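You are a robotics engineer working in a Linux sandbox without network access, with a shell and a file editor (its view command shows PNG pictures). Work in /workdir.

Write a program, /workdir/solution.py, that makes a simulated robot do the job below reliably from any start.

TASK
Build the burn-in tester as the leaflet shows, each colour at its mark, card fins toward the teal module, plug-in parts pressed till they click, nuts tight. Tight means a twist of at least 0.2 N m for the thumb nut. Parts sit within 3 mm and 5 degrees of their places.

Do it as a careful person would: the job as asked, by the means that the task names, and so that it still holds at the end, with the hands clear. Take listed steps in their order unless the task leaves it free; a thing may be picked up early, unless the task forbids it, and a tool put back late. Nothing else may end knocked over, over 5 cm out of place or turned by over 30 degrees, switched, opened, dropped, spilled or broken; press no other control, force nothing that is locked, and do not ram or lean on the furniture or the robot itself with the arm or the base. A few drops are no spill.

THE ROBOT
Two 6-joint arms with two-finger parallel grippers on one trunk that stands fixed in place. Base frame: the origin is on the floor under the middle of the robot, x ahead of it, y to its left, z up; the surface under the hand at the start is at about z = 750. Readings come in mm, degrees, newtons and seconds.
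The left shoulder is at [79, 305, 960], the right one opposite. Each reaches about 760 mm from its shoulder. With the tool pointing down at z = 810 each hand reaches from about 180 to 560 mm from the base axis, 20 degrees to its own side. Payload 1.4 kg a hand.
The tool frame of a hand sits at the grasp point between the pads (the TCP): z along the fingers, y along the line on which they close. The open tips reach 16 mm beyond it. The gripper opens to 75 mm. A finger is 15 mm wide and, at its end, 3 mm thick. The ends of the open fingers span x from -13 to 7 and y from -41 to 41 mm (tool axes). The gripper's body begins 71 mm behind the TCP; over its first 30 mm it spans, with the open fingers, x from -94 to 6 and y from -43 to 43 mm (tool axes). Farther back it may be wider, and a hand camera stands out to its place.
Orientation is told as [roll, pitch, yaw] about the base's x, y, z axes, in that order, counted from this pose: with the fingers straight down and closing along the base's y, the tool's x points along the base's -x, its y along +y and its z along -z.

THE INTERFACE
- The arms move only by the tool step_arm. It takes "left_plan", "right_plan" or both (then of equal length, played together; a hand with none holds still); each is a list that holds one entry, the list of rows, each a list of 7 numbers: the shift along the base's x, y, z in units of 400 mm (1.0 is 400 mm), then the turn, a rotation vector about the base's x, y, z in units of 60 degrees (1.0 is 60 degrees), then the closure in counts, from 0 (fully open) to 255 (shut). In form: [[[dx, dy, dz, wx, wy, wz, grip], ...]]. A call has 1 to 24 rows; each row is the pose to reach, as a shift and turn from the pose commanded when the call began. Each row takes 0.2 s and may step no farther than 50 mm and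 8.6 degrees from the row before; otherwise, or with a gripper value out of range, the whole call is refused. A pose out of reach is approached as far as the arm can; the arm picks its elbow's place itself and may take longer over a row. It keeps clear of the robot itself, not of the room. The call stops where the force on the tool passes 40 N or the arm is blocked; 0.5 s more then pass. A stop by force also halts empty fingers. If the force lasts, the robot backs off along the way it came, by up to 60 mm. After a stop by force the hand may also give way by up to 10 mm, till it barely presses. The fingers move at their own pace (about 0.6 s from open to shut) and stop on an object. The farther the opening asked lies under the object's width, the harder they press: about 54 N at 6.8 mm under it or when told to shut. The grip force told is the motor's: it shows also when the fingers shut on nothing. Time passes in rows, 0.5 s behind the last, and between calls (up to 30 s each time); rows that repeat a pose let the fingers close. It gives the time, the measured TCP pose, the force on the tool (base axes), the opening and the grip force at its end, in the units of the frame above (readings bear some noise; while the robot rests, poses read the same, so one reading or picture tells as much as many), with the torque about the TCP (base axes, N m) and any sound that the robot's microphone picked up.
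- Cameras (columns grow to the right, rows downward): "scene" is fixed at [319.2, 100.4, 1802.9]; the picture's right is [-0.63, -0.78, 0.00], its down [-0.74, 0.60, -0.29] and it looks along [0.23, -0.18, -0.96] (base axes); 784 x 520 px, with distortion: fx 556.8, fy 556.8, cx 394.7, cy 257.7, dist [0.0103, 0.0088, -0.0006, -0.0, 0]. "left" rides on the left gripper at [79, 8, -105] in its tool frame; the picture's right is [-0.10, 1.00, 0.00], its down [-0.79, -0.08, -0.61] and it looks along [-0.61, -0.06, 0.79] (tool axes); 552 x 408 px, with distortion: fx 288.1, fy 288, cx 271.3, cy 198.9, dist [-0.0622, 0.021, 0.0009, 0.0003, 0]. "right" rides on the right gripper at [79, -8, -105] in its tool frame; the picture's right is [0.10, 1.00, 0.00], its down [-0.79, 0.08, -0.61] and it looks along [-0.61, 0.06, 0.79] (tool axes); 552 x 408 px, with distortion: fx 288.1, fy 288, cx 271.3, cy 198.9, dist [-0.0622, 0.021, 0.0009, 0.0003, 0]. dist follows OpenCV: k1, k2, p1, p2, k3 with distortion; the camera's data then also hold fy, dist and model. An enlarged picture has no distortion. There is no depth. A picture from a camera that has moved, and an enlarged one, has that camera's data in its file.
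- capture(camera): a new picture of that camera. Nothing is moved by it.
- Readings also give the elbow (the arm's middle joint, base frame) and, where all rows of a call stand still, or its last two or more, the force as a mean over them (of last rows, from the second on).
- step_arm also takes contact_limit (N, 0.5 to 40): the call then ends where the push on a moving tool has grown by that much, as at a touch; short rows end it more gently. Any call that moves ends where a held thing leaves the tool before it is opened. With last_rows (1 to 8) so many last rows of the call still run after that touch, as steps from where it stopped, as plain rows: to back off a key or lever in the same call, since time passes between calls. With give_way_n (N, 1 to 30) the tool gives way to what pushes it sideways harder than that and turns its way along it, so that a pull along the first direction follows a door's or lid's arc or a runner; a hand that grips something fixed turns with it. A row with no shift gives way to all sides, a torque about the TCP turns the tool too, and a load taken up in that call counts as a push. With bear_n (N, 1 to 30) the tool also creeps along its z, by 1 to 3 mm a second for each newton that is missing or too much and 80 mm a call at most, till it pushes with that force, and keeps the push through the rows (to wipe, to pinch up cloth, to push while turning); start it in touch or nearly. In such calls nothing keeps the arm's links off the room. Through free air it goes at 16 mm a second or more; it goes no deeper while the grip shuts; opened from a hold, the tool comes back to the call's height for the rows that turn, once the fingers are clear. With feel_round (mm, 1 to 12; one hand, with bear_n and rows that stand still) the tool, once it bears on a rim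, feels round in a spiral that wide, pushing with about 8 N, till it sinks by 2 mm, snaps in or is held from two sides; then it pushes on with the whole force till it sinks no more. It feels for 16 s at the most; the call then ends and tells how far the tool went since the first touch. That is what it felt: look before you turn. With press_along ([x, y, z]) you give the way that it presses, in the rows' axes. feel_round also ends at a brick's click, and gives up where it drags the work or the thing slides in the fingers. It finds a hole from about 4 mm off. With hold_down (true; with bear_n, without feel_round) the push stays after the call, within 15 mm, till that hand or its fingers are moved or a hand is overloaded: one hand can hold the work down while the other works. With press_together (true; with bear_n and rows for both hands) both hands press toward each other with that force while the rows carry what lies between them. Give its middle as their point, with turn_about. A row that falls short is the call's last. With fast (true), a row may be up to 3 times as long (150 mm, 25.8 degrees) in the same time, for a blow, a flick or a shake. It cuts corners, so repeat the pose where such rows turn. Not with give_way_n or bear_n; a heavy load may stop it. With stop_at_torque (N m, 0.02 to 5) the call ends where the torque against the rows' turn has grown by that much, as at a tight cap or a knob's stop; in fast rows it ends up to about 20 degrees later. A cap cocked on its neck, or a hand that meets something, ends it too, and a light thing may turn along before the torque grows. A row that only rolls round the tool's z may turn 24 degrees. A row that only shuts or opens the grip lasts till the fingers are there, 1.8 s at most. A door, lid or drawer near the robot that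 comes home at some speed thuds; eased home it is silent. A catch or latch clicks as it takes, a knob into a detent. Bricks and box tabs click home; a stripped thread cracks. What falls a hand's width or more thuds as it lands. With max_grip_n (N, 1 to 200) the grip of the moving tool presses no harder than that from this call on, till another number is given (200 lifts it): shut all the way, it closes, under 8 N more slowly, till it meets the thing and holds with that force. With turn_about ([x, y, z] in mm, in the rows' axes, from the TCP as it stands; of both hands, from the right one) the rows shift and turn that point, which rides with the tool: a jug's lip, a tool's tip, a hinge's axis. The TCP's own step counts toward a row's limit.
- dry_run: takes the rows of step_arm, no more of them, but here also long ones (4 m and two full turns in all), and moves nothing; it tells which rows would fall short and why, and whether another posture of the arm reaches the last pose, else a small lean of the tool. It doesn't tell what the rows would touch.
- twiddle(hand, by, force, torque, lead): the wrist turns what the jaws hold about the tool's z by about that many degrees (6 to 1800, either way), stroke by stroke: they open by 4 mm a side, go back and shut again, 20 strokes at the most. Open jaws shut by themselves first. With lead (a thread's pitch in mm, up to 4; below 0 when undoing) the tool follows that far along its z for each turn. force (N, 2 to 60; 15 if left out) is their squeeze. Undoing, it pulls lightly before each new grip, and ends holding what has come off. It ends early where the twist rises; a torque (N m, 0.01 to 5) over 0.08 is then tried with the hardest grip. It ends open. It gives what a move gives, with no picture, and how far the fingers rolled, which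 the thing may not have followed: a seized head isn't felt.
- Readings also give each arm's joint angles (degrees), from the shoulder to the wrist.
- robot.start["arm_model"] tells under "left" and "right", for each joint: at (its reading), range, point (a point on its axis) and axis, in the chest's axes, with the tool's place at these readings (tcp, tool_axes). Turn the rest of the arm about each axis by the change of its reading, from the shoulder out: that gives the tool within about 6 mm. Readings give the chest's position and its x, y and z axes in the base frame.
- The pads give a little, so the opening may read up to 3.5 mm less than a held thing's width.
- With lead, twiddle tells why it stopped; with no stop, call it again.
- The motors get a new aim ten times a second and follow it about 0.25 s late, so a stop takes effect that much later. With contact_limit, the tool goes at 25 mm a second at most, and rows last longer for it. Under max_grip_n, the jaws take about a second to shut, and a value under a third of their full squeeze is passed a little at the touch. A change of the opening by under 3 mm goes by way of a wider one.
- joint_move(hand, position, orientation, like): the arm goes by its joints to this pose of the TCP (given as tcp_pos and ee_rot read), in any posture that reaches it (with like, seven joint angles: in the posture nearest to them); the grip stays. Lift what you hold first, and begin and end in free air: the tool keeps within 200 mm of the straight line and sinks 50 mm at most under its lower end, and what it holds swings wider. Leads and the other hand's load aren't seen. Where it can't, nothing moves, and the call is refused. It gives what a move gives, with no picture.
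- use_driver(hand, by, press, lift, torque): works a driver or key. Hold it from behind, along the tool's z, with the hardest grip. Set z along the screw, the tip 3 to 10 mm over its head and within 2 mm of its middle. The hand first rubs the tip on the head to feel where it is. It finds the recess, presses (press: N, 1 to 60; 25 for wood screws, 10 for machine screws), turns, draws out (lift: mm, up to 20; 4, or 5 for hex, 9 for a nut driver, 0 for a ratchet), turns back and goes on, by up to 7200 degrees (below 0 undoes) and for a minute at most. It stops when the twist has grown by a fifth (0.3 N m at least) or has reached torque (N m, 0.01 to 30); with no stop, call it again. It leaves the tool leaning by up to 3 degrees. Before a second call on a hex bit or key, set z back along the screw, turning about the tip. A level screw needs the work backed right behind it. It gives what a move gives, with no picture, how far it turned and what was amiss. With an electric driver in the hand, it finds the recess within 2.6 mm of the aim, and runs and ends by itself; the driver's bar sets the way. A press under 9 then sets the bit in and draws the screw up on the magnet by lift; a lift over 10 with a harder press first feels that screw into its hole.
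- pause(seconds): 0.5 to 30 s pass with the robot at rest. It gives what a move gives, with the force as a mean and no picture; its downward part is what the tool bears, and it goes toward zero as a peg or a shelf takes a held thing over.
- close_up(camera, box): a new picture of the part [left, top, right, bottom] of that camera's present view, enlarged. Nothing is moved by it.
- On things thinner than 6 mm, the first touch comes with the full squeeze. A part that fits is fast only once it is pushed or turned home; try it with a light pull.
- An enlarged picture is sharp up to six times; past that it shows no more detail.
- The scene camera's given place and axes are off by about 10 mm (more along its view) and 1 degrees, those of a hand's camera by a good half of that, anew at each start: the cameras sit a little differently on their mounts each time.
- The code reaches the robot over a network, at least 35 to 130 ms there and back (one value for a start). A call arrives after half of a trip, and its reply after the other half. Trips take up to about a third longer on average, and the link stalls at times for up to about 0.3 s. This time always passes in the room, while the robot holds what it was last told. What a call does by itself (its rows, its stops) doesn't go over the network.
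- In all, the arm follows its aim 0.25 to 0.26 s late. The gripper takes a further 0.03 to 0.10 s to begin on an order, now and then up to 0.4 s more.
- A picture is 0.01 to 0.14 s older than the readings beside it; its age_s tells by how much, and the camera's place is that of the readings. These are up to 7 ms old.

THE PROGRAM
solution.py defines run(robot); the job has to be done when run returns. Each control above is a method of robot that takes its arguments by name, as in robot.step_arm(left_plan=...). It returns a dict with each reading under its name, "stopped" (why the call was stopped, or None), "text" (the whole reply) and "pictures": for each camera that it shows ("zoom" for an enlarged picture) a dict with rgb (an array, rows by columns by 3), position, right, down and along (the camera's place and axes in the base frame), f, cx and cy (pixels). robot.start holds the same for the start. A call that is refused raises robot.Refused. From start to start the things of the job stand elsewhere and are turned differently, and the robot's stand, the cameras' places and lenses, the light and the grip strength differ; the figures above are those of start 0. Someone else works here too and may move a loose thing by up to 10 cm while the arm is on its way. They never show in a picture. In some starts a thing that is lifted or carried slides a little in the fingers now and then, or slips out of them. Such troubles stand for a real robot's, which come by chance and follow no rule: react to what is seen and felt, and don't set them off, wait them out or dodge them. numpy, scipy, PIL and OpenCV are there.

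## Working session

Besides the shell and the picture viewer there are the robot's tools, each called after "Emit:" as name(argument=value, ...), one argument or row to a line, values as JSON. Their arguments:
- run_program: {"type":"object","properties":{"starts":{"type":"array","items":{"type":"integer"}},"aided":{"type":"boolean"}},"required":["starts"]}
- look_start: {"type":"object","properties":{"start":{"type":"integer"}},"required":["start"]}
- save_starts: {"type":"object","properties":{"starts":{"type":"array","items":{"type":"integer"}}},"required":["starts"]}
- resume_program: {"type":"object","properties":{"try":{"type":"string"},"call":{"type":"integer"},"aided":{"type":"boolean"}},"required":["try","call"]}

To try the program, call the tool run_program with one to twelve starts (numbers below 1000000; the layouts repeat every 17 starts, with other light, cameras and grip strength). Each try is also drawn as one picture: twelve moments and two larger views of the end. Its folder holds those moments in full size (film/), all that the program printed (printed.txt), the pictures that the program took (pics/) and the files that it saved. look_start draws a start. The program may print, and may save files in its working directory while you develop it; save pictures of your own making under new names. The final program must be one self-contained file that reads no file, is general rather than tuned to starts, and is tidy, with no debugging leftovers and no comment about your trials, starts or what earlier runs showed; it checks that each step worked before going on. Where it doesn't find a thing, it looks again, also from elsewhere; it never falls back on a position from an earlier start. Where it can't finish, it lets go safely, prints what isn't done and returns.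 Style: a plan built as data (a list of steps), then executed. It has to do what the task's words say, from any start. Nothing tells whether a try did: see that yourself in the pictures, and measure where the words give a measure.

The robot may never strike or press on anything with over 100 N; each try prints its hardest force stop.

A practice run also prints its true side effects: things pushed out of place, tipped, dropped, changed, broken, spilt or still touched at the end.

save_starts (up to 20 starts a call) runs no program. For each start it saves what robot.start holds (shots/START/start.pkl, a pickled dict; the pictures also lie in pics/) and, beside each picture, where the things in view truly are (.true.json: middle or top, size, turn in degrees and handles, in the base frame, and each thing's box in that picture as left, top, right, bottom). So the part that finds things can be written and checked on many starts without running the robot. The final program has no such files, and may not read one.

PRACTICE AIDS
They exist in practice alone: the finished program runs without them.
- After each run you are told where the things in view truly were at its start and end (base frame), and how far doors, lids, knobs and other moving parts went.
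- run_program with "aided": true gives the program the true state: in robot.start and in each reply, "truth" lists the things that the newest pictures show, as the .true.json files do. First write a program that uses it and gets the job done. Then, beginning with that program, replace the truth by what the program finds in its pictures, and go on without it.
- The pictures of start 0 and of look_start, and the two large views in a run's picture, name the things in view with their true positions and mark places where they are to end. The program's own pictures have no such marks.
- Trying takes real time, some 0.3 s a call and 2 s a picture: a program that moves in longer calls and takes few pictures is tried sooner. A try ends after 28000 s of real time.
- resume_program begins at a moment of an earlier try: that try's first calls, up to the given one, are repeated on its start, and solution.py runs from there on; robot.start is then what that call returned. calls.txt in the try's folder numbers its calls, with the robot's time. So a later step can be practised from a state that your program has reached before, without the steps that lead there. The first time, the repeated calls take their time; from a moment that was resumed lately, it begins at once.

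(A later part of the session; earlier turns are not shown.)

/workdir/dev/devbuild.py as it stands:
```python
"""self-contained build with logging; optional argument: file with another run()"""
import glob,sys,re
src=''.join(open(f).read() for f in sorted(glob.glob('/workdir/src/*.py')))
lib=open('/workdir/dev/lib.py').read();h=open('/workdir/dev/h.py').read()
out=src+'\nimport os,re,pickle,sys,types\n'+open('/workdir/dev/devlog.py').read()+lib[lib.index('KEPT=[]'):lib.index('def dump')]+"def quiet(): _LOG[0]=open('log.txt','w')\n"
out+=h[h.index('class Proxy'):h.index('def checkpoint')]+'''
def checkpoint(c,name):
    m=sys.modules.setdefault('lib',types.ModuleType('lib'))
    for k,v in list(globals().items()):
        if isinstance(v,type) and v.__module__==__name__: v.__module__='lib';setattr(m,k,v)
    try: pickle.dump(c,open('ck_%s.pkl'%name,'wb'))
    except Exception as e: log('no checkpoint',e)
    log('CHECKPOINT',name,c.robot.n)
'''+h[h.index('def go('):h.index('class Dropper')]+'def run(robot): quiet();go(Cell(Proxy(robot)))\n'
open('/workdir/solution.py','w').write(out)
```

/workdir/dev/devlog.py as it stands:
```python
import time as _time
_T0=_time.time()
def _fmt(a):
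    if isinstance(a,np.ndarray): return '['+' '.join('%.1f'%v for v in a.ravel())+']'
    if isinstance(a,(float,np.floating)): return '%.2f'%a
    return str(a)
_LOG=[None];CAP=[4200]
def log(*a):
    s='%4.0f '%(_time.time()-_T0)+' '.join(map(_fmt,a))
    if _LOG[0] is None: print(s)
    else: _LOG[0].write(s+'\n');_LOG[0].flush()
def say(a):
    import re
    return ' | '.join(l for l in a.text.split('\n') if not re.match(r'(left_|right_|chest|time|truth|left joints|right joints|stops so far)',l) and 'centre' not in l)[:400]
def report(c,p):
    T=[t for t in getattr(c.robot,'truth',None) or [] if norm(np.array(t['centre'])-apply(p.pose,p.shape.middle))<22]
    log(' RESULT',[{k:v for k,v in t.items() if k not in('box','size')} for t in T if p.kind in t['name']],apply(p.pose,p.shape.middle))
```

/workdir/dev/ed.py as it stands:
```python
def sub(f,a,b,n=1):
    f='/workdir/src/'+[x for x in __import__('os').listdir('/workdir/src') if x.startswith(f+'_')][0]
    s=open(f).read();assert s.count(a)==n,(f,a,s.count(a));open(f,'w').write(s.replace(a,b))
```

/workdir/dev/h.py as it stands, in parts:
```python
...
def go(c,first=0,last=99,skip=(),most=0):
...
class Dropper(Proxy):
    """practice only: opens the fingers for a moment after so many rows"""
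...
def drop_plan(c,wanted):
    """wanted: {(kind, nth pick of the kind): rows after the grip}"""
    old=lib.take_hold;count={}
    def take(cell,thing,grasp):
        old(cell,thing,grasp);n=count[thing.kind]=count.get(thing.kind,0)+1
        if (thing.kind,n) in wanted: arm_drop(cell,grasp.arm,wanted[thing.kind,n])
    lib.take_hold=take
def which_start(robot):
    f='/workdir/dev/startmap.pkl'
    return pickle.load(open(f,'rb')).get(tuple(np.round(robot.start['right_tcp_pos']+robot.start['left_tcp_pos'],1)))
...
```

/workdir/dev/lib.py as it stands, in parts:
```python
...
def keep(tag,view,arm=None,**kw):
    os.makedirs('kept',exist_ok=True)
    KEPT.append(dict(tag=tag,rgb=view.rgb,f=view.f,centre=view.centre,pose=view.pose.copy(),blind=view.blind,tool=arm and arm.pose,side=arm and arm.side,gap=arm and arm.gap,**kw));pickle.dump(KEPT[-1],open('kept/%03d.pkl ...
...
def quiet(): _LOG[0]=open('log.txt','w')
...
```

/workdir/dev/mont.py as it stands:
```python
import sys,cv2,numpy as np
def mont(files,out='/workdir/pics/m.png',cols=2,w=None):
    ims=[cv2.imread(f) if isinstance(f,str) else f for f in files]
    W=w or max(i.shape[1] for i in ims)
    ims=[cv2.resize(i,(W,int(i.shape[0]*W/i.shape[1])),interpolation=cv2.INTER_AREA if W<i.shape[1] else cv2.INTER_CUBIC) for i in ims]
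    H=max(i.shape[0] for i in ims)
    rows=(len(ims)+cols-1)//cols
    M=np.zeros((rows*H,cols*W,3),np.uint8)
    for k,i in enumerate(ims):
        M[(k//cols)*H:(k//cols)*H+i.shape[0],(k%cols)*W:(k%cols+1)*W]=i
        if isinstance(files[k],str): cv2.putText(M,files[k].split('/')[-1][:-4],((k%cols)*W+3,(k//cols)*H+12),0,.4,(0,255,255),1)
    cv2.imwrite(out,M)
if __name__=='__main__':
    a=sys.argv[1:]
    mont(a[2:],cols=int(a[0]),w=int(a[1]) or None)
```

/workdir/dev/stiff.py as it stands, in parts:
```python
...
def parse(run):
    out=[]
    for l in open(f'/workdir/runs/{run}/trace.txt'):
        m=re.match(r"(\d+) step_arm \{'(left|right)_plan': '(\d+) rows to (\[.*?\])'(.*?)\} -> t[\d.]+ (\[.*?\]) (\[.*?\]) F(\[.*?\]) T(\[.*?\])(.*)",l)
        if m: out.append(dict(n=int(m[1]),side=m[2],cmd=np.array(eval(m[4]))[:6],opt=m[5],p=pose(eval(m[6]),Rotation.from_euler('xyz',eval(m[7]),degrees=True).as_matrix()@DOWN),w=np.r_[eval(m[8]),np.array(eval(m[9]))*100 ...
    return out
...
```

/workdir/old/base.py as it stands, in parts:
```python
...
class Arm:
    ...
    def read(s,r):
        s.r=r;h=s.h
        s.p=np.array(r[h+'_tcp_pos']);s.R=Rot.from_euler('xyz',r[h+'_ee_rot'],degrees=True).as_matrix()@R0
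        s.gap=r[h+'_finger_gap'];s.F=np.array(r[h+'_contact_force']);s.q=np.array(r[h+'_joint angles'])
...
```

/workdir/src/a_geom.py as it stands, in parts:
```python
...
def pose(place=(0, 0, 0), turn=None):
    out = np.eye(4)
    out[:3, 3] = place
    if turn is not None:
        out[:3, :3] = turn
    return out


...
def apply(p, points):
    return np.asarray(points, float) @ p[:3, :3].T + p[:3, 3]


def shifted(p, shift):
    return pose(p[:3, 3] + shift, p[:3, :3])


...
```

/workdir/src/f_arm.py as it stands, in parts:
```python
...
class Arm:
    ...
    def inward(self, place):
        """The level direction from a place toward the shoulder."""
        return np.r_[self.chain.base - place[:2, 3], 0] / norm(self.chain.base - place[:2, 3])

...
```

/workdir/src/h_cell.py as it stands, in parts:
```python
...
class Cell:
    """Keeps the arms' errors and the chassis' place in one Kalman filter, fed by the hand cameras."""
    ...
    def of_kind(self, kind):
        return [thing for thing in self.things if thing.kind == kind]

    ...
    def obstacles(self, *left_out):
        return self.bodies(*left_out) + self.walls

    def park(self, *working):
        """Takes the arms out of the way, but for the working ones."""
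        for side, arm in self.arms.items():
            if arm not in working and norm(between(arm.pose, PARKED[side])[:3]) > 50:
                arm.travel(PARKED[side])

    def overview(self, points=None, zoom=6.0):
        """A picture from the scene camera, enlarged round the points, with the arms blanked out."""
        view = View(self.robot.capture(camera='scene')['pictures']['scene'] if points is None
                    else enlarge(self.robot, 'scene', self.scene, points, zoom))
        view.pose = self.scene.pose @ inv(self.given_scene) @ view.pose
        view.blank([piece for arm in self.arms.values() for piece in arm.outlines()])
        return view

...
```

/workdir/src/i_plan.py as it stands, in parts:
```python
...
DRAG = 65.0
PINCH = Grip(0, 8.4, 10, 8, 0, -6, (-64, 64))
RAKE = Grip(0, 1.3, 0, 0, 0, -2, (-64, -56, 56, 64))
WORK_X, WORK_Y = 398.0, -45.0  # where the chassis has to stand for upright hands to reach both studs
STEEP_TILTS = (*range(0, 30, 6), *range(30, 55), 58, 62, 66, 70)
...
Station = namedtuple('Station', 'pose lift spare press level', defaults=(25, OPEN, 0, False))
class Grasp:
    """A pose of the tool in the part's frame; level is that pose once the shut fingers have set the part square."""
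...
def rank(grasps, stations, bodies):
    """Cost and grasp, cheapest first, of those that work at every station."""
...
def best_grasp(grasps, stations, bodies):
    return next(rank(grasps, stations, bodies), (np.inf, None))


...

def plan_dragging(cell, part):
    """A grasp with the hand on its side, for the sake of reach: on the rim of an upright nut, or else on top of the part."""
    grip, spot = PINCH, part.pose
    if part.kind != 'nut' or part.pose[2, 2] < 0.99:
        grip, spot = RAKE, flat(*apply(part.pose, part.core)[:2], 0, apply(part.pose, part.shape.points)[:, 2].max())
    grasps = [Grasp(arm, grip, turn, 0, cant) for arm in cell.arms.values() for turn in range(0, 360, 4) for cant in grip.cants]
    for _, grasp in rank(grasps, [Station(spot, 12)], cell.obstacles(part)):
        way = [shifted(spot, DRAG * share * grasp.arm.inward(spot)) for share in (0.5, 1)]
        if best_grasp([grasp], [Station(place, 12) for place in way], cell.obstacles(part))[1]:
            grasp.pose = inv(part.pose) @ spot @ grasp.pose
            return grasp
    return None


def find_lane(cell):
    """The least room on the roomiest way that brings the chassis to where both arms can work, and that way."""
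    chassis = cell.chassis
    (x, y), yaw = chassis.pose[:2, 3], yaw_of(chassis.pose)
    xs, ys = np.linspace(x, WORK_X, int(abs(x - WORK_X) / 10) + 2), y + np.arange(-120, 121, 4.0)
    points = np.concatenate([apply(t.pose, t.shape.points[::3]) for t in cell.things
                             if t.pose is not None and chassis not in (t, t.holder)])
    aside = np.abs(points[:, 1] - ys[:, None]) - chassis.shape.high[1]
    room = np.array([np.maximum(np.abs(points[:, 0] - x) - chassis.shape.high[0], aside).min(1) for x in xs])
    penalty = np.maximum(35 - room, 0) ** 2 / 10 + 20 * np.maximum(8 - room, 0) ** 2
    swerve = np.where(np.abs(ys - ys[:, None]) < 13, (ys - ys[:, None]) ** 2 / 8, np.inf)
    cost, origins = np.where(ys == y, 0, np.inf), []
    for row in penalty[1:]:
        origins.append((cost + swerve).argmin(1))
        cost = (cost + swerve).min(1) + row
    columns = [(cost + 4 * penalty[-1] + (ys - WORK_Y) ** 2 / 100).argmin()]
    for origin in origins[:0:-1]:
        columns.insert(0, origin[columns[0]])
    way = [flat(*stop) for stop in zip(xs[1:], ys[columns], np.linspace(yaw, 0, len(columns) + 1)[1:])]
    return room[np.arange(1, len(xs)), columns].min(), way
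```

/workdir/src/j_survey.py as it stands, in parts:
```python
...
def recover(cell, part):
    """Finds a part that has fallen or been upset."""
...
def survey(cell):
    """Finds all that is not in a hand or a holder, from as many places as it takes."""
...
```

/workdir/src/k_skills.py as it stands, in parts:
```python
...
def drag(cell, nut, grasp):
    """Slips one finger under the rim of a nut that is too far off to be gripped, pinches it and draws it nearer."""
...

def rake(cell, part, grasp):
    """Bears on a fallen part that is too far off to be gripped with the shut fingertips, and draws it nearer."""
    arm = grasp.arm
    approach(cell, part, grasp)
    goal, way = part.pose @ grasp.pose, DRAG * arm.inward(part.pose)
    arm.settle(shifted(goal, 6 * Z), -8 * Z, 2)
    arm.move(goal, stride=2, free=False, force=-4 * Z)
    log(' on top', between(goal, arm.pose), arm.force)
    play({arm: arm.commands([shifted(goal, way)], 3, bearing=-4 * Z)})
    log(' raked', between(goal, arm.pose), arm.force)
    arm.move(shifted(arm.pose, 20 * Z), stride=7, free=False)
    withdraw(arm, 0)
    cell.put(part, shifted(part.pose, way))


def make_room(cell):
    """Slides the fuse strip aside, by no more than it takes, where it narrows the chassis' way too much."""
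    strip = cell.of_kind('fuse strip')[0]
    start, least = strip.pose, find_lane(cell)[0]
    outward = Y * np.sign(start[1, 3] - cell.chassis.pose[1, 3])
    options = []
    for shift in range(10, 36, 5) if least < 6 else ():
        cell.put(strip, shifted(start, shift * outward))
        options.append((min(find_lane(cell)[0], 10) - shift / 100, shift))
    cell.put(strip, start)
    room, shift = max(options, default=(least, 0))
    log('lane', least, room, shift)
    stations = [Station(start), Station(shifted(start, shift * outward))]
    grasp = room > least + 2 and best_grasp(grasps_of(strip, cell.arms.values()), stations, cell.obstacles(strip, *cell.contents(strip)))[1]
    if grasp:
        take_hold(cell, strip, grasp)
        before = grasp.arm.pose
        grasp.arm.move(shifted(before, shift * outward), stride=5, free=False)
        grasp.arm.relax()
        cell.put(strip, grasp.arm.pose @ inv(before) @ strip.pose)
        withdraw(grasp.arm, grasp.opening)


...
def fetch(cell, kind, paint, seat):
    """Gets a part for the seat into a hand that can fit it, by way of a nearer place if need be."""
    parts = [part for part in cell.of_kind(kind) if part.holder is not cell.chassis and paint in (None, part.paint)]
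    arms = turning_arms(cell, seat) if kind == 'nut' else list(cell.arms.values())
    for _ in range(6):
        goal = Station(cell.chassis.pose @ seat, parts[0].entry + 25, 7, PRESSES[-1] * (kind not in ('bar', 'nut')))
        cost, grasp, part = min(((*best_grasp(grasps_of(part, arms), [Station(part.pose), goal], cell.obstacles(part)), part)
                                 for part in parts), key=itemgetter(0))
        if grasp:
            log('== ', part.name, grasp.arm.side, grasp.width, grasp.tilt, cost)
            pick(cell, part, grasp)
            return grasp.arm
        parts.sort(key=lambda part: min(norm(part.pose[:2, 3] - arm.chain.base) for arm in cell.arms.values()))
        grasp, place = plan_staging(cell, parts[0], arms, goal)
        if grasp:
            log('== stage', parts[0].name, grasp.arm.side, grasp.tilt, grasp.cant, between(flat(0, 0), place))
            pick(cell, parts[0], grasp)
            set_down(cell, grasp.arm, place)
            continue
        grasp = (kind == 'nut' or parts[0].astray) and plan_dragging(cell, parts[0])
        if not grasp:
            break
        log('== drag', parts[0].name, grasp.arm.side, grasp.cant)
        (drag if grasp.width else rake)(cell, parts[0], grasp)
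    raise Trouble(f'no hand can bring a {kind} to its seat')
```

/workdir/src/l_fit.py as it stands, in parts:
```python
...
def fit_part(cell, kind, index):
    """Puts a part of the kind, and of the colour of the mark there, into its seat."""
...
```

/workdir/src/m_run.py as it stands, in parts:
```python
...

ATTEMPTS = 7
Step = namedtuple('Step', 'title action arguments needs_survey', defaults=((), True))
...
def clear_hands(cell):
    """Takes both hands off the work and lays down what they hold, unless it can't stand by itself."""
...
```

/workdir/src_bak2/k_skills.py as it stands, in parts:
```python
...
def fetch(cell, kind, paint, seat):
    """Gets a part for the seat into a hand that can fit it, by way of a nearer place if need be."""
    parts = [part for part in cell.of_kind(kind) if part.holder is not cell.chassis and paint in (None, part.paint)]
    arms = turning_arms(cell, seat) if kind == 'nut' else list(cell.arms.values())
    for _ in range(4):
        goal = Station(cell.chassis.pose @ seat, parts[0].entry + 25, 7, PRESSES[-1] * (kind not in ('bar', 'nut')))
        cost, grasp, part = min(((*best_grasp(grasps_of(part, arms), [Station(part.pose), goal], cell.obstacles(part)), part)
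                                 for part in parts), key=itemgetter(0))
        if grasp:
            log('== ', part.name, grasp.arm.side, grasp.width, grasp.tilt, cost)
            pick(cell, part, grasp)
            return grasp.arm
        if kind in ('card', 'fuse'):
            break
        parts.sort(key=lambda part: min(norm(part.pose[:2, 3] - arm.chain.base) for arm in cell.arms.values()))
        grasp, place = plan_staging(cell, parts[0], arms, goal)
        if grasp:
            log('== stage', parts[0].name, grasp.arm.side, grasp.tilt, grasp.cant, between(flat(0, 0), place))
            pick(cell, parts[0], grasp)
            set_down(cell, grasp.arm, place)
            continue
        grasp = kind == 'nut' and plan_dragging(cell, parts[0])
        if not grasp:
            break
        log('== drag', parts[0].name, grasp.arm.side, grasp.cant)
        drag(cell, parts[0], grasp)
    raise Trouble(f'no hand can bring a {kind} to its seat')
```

```bash
cd /workdir; cat > solution.py <<'EOF'
import sys;sys.path.insert(0,'/workdir/dev')
from h import *
import lib
def shot(c,tag,p):
    c.park();v=c.overview(apply(p.pose,p.shape.middle)+CUBE*(110,110,0));keep(tag,v,bodies=[p.body])
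def try_rake(c,p,tag):
    g=plan_dragging(c,p)
    log('RAKE',tag,g and (g.arm.side,g.cant,g.width),apply(p.pose,p.shape.middle),p.pose[2,:3])
    if g and not g.width:
        shot(c,'rake before',p);rake(c,p,g);shot(c,'rake after',p);log('RAKED to',apply(p.pose,p.shape.middle))
        recover(c,p);log('RAKE result',apply(p.pose,p.shape.middle),p.pose[2,:3])
def run(robot):
    quiet();lib.CAP[0]=900
    c=Cell(Dropper(robot));s=which_start(robot)
    go(c,0,4)
    try:
        if s==1034:
            drop_plan(c,{('nut',1):12})
            try: fit_part(c,'nut',1)
            except Trouble as t: log('TROUBLE',t)
            clear_hands(c);survey(c)
            p=next(p for p in c.of_kind('nut') if p.astray);try_rake(c,p,'dropped');try_rake(c,p,'again')
        else:
            p=max(c.of_kind('relay'),key=lambda p:p.pose[0,3]) if s==1035 else c.of_kind('module')[0]
            try_rake(c,p,p.name)
    except (Trouble,robot.Refused) as t: log('SETUP TROUBLE',t);print(t)
    except TimeoutError: return
EOF
```

```text
(no output)
```

Emit:
run_program(
  starts=[1034,1035,1037],
  aided=true,
)

```text
start 1034: the program ran to its end; ended at 282 s after 151 calls; force stops 0; side effects: none; picture: runs/046_start1034/film.png
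truly, at the start (base frame, mm): retaining bar middle [659.0, -374.0, 766.0], turned -83.0 degrees; fan cartridge middle [683.0, 207.0, 784.0], turned -99.0 degrees; fan cartridge middle [668.0, 112.0, 784.0], turned -99.0 degrees; plug-in relay middle [534.0, -411.0, 767.0], turned -123.0 degrees; plug-in relay middle [524.0, -511.0, 767.0], turned -76.0 degrees; power module middle [558.0, -339.0, 763.0], turned -80.0 degrees; network module middle [589.0, -282.0, 763.0], turned -93.0 degrees; red computer card middle [483.0, 186.0, 786.0], turned -127.0 degrees; yellow computer card middle [444.0, 135.0, 786.0], turned -127.0 degrees; green computer card middle [521.0, 237.0, 786.0], turned -127.0 degrees; white computer card middle [463.0, 161.0, 786.0], turned -127.0 degrees; orange computer card middle [502.0, 212.0, 786.0], turned -127.0 degrees; purple blade fuse middle [436.0, -320.0, 764.0], turned -110.0 degrees; orange blade fuse middle [448.0, -286.0, 764.0], turned -110.0 degrees; orange blade fuse middle [424.0, -354.0, 764.0], turned -110.0 degrees; purple blade fuse middle [399.0, -422.0, 764.0], turned -110.0 degrees
truly, at the end (base frame, mm): retaining bar middle [659.0, -374.0, 766.0], turned -83.0 degrees; fan cartridge middle [683.0, 207.0, 784.0], turned -99.0 degrees; fan cartridge middle [668.0, 112.0, 784.0], turned -99.0 degrees; plug-in relay middle [534.0, -411.0, 767.0], turned -123.0 degrees; plug-in relay middle [524.0, -511.0, 767.0], turned -76.0 degrees; power module middle [558.0, -339.0, 763.0], turned -80.0 degrees; network module middle [510.0, -223.0, 763.0], turned -100.0 degrees; red computer card middle [483.0, 186.0, 786.0], turned -127.0 degrees; yellow computer card middle [444.0, 135.0, 786.0], turned -127.0 degrees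; green computer card middle [521.0, 237.0, 786.0], turned -127.0 degrees; white computer card middle [463.0, 161.0, 786.0], turned -127.0 degrees; orange computer card middle [502.0, 212.0, 786.0], turned -127.0 degrees; purple blade fuse middle [436.0, -320.0, 764.0], turned -110.0 degrees; orange blade fuse middle [448.0, -286.0, 764.0], turned -110.0 degrees; orange blade fuse middle [424.0, -354.0, 764.0], turned -110.0 degrees; purple blade fuse middle [399.0, -422.0, 764.0], turned -110.0 degrees
done

start 1035: the program ran to its end; ended at 171 s after 99 calls; force stops 0; side effects: none; picture: runs/046_start1035/film.png
truly, at the start (base frame, mm): retaining bar middle [656.0, -364.0, 766.0], turned -79.0 degrees; fan cartridge middle [614.0, 248.0, 784.0], turned -78.0 degrees; fan cartridge middle [634.0, 154.0, 784.0], turned -78.0 degrees; plug-in relay middle [569.0, -401.0, 767.0], turned -79.0 degrees; plug-in relay middle [659.0, -487.0, 767.0], turned -80.0 degrees; power module middle [555.0, -351.0, 763.0], turned -84.0 degrees; network module middle [578.0, -291.0, 763.0], turned -89.0 degrees; red computer card middle [504.0, 173.0, 786.0], turned -74.0 degrees; yellow computer card middle [521.0, 111.0, 786.0], turned -74.0 degrees; green computer card middle [486.0, 234.0, 786.0], turned -74.0 degrees; white computer card middle [512.0, 142.0, 786.0], turned -74.0 degrees; orange computer card middle [495.0, 203.0, 786.0], turned -74.0 degrees; purple blade fuse middle [449.0, -350.0, 764.0], turned -119.0 degrees; orange blade fuse middle [466.0, -319.0, 764.0], turned -119.0 degrees; orange blade fuse middle [431.0, -381.0, 764.0], turned -119.0 degrees; purple blade fuse middle [396.0, -444.0, 764.0], turned -119.0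 degrees
truly, at the end (base frame, mm): retaining bar middle [656.0, -364.0, 766.0], turned -79.0 degrees; fan cartridge middle [614.0, 248.0, 784.0], turned -78.0 degrees; fan cartridge middle [634.0, 154.0, 784.0], turned -78.0 degrees; plug-in relay middle [534.0, -388.0, 767.0], turned -78.0 degrees; plug-in relay middle [649.0, -487.0, 760.0], turned -103.0 degrees; power module middle [555.0, -351.0, 763.0], turned -84.0 degrees; network module middle [578.0, -291.0, 763.0], turned -89.0 degrees; red computer card middle [504.0, 173.0, 786.0], turned -74.0 degrees; yellow computer card middle [521.0, 111.0, 786.0], turned -74.0 degrees; green computer card middle [486.0, 234.0, 786.0], turned -74.0 degrees; white computer card middle [512.0, 142.0, 786.0], turned -74.0 degrees; orange computer card middle [495.0, 203.0, 786.0], turned -74.0 degrees; purple blade fuse middle [449.0, -350.0, 764.0], turned -119.0 degrees; orange blade fuse middle [466.0, -319.0, 764.0], turned -119.0 degrees; orange blade fuse middle [431.0, -381.0, 764.0], turned -119.0 degrees; purple blade fuse middle [396.0, -444.0, 764.0], turned -119.0 degrees
done

start 1037: the program ran to its end; ended at 163 s after 93 calls; force stops 0; side effects: none; picture: runs/046_start1037/film.png
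truly, at the start (base frame, mm): retaining bar middle [696.0, -336.0, 766.0], turned -83.0 degrees; fan cartridge middle [590.0, 283.0, 784.0], turned -56.0 degrees; fan cartridge middle [643.0, 203.0, 784.0], turned -56.0 degrees; plug-in relay middle [554.0, -280.0, 767.0], turned -127.0 degrees; plug-in relay middle [562.0, -387.0, 767.0], turned -125.0 degrees; power module middle [614.0, -304.0, 763.0], turned -98.0 degrees; network module middle [619.0, -240.0, 763.0], turned -76.0 degrees; red computer card middle [474.0, 170.0, 786.0], turned -90.0 degrees; yellow computer card middle [473.0, 106.0, 786.0], turned -90.0 degrees; green computer card middle [474.0, 234.0, 786.0], turned -90.0 degrees; white computer card middle [473.0, 138.0, 786.0], turned -90.0 degrees; orange computer card middle [474.0, 202.0, 786.0], turned -90.0 degrees; purple blade fuse middle [479.0, -288.0, 764.0], turned -109.0 degrees; orange blade fuse middle [491.0, -254.0, 764.0], turned -109.0 degrees; orange blade fuse middle [467.0, -322.0, 764.0], turned -109.0 degrees; purple blade fuse middle [444.0, -390.0, 764.0], turned -109.0 degrees
truly, at the end (base frame, mm): retaining bar middle [696.0, -336.0, 766.0], turned -83.0 degrees; fan cartridge middle [590.0, 283.0, 784.0], turned -56.0 degrees; fan cartridge middle [643.0, 203.0, 784.0], turned -56.0 degrees; plug-in relay middle [536.0, -278.0, 764.0], turned 13.0 degrees; plug-in relay middle [562.0, -387.0, 767.0], turned -125.0 degrees; power module middle [609.0, -303.0, 763.0], turned -98.0 degrees; network module middle [619.0, -240.0, 763.0], turned -76.0 degrees; red computer card middle [474.0, 170.0, 786.0], turned -90.0 degrees; yellow computer card middle [473.0, 106.0, 786.0], turned -90.0 degrees; green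 computer card middle [474.0, 234.0, 786.0], turned -90.0 degrees; white computer card middle [473.0, 138.0, 786.0], turned -90.0 degrees; orange computer card middle [474.0, 202.0, 786.0], turned -90.0 degrees; purple blade fuse middle [478.0, -289.0, 764.0], turned -109.0 degrees; orange blade fuse middle [491.0, -254.0, 764.0], turned -109.0 degrees; orange blade fuse middle [467.0, -322.0, 764.0], turned -109.0 degrees; purple blade fuse middle [444.0, -390.0, 764.0], turned -109.0 degrees
done
```

```bash
cd /workdir; for s in 1034 1035 1037; do echo == $s; grep -E "RAKE|on top|raked|SETUP|TROUBLE|FOUND|ringed|== " runs/046_start$s/log.txt | cut -c1-200; done
```

```text
== 1034
 172 == stage nut right 52 0 [380.0 -280.0 0.0 0.0 0.0 75.0]
 189 TROUBLE the nut slipped out of the fingers
 267  FOUND nut 2.89 [641.3 -268.8 764.3] [-1.0 0.0 0.0]
 279 RAKE dropped ('right', -56, 0) [641.3 -268.8 764.3] [-1.0 0.0 0.0]
 293  on top [-0.2 1.0 -2.1 0.1 -0.0 0.2] [-8.2 -2.5 6.7]
 302  raked [-71.0 -3.0 -15.4 0.8 2.2 0.3] [-5.2 -3.6 2.1]
 313 RAKED to [577.8 -269.2 763.3]
 350  FOUND nut 2.84 [642.3 -269.1 764.2] [-1.0 -0.0 -0.0]
 366 RAKE result [642.3 -269.1 764.2] [-1.0 -0.0 -0.0]
 366 RAKE again ('right', -56, 0) [642.3 -269.1 764.2] [-1.0 -0.0 -0.0]
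 382  on top [1.1 1.8 -3.5 0.7 0.1 -0.0] [0.5 0.0 3.9]
 391  raked [-71.2 -3.1 -18.5 1.6 2.3 0.4] [3.6 0.8 -1.1]
 402 RAKED to [576.5 -268.9 765.1]
 434  FOUND nut 2.89 [642.2 -269.4 764.5] [-1.0 -0.0 -0.0]
 447 RAKE result [642.2 -269.4 764.5] [-1.0 -0.0 -0.0]
== 1035
 163 RAKE relay ('right', -56, 0) [650.4 -492.2 766.5] [0.0 0.0 1.0]
 175  on top [0.3 -1.0 -1.6 -0.1 -0.4 -0.3] [6.5 0.5 3.0]
 179  raked [-71.4 23.2 -20.4 1.5 3.2 0.4] [4.1 -0.6 -1.0]
 186 RAKED to [587.5 -474.0 767.7]
 224  FOUND relay 3.40 [640.6 -494.8 762.9] [-1.0 0.0 -0.0]
 239 RAKE result [640.6 -494.8 762.9] [-1.0 0.0 -0.0]
== 1037
 174 RAKE grey module ('right', 56, 0) [605.2 -305.1 762.8] [0.0 0.0 1.0]
 183  on top [-1.5 -0.4 -2.3 -0.3 0.4 -0.3] [-0.8 0.0 6.3]
 187  raked [-82.6 1.8 -23.4 -0.3 5.4 -0.3] [2.6 0.5 -0.2]
 194 RAKED to [542.0 -305.1 761.4]
 234  FOUND grey module 3.11 [601.2 -305.2 764.3] [-0.0 0.0 1.0]
 250 RAKE result [601.2 -305.2 764.3] [-0.0 0.0 1.0]
```

```bash
cd /workdir; cat > /tmp/e.py <<'EOF'
from ed import sub
import re
s=open('/workdir/src/k_skills.py').read()
a=s.index('def rake(');b=s.index('def make_room')
sub('k',s[a:b],'')
sub('k',"""        grasp = (kind == 'nut' or parts[0].astray) and plan_dragging(cell, parts[0])
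""","""        grasp = kind == 'nut' and plan_dragging(cell, parts[0])
""")
sub('k',"(drag if grasp.width else rake)(cell, parts[0], grasp)","drag(cell, parts[0], grasp)")
sub('i',"RAKE = Grip(0, 1.3, 0, 0, 0, -2, (-64, -56, 56, 64))\n","")
s=open('/workdir/src/i_plan.py').read()
a=s.index('def plan_dragging(');b=s.index('def find_lane')
sub('i',s[a:b],'''def plan_dragging(cell, nut):
    """A grasp on the rim of an upright nut, with the hand on its side for the sake of reach."""
    grasps = [Grasp(arm, PINCH, turn, 0, cant) for arm in cell.arms.values() for turn in range(0, 360, 4) for cant in PINCH.cants]
    for _, grasp in rank(grasps if nut.pose[2, 2] > 0.99 else [], [Station(nut.pose, 12)], cell.obstacles(nut)):
        way = [shifted(nut.pose, DRAG * share * grasp.arm.inward(nut.pose)) for share in (0.5, 1)]
        if best_grasp([grasp], [Station(place, 12) for place in way], cell.obstacles(nut))[1]:
            return grasp
    return None


''')
sub('m','ATTEMPTS = 7','ATTEMPTS = 8')
EOF
dev/py /tmp/e.py; dev/py feas.py 0 3; python dev/devbuild.py; python -c "import ast;ast.parse(open('solution.py').read())"
```

```text
0 lane 18 -> y-74 mo:r30/24$8 mo:r30/24$6 re:r28/12$0 re:r28/18$3 fa:l60/40$15 fa:l60/21$9 ba:[r23/12c31@380,-340 $0]r22/0$10 nu:[r24/51@380,-310 $0]r24/0$6 nu:{r10/0c64}[r24/50@380,110 $0]l24/0$6 14s
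3 lane 26 -> y-70 mo:r30/21$6 mo:r30/24$6 re:r28/12$0 re:[r28/50@380,110 $0]l28/12$0 fa:l60/40$28 fa:l60/44$51 ba:[r23/0c-21@380,-340 $0]r22/0$10 nu:[r24/45@380,-310 $0]r24/0$6 nu:{r10/0c-64}[r24/48@380,110 $0]l24/0$6 15s
```

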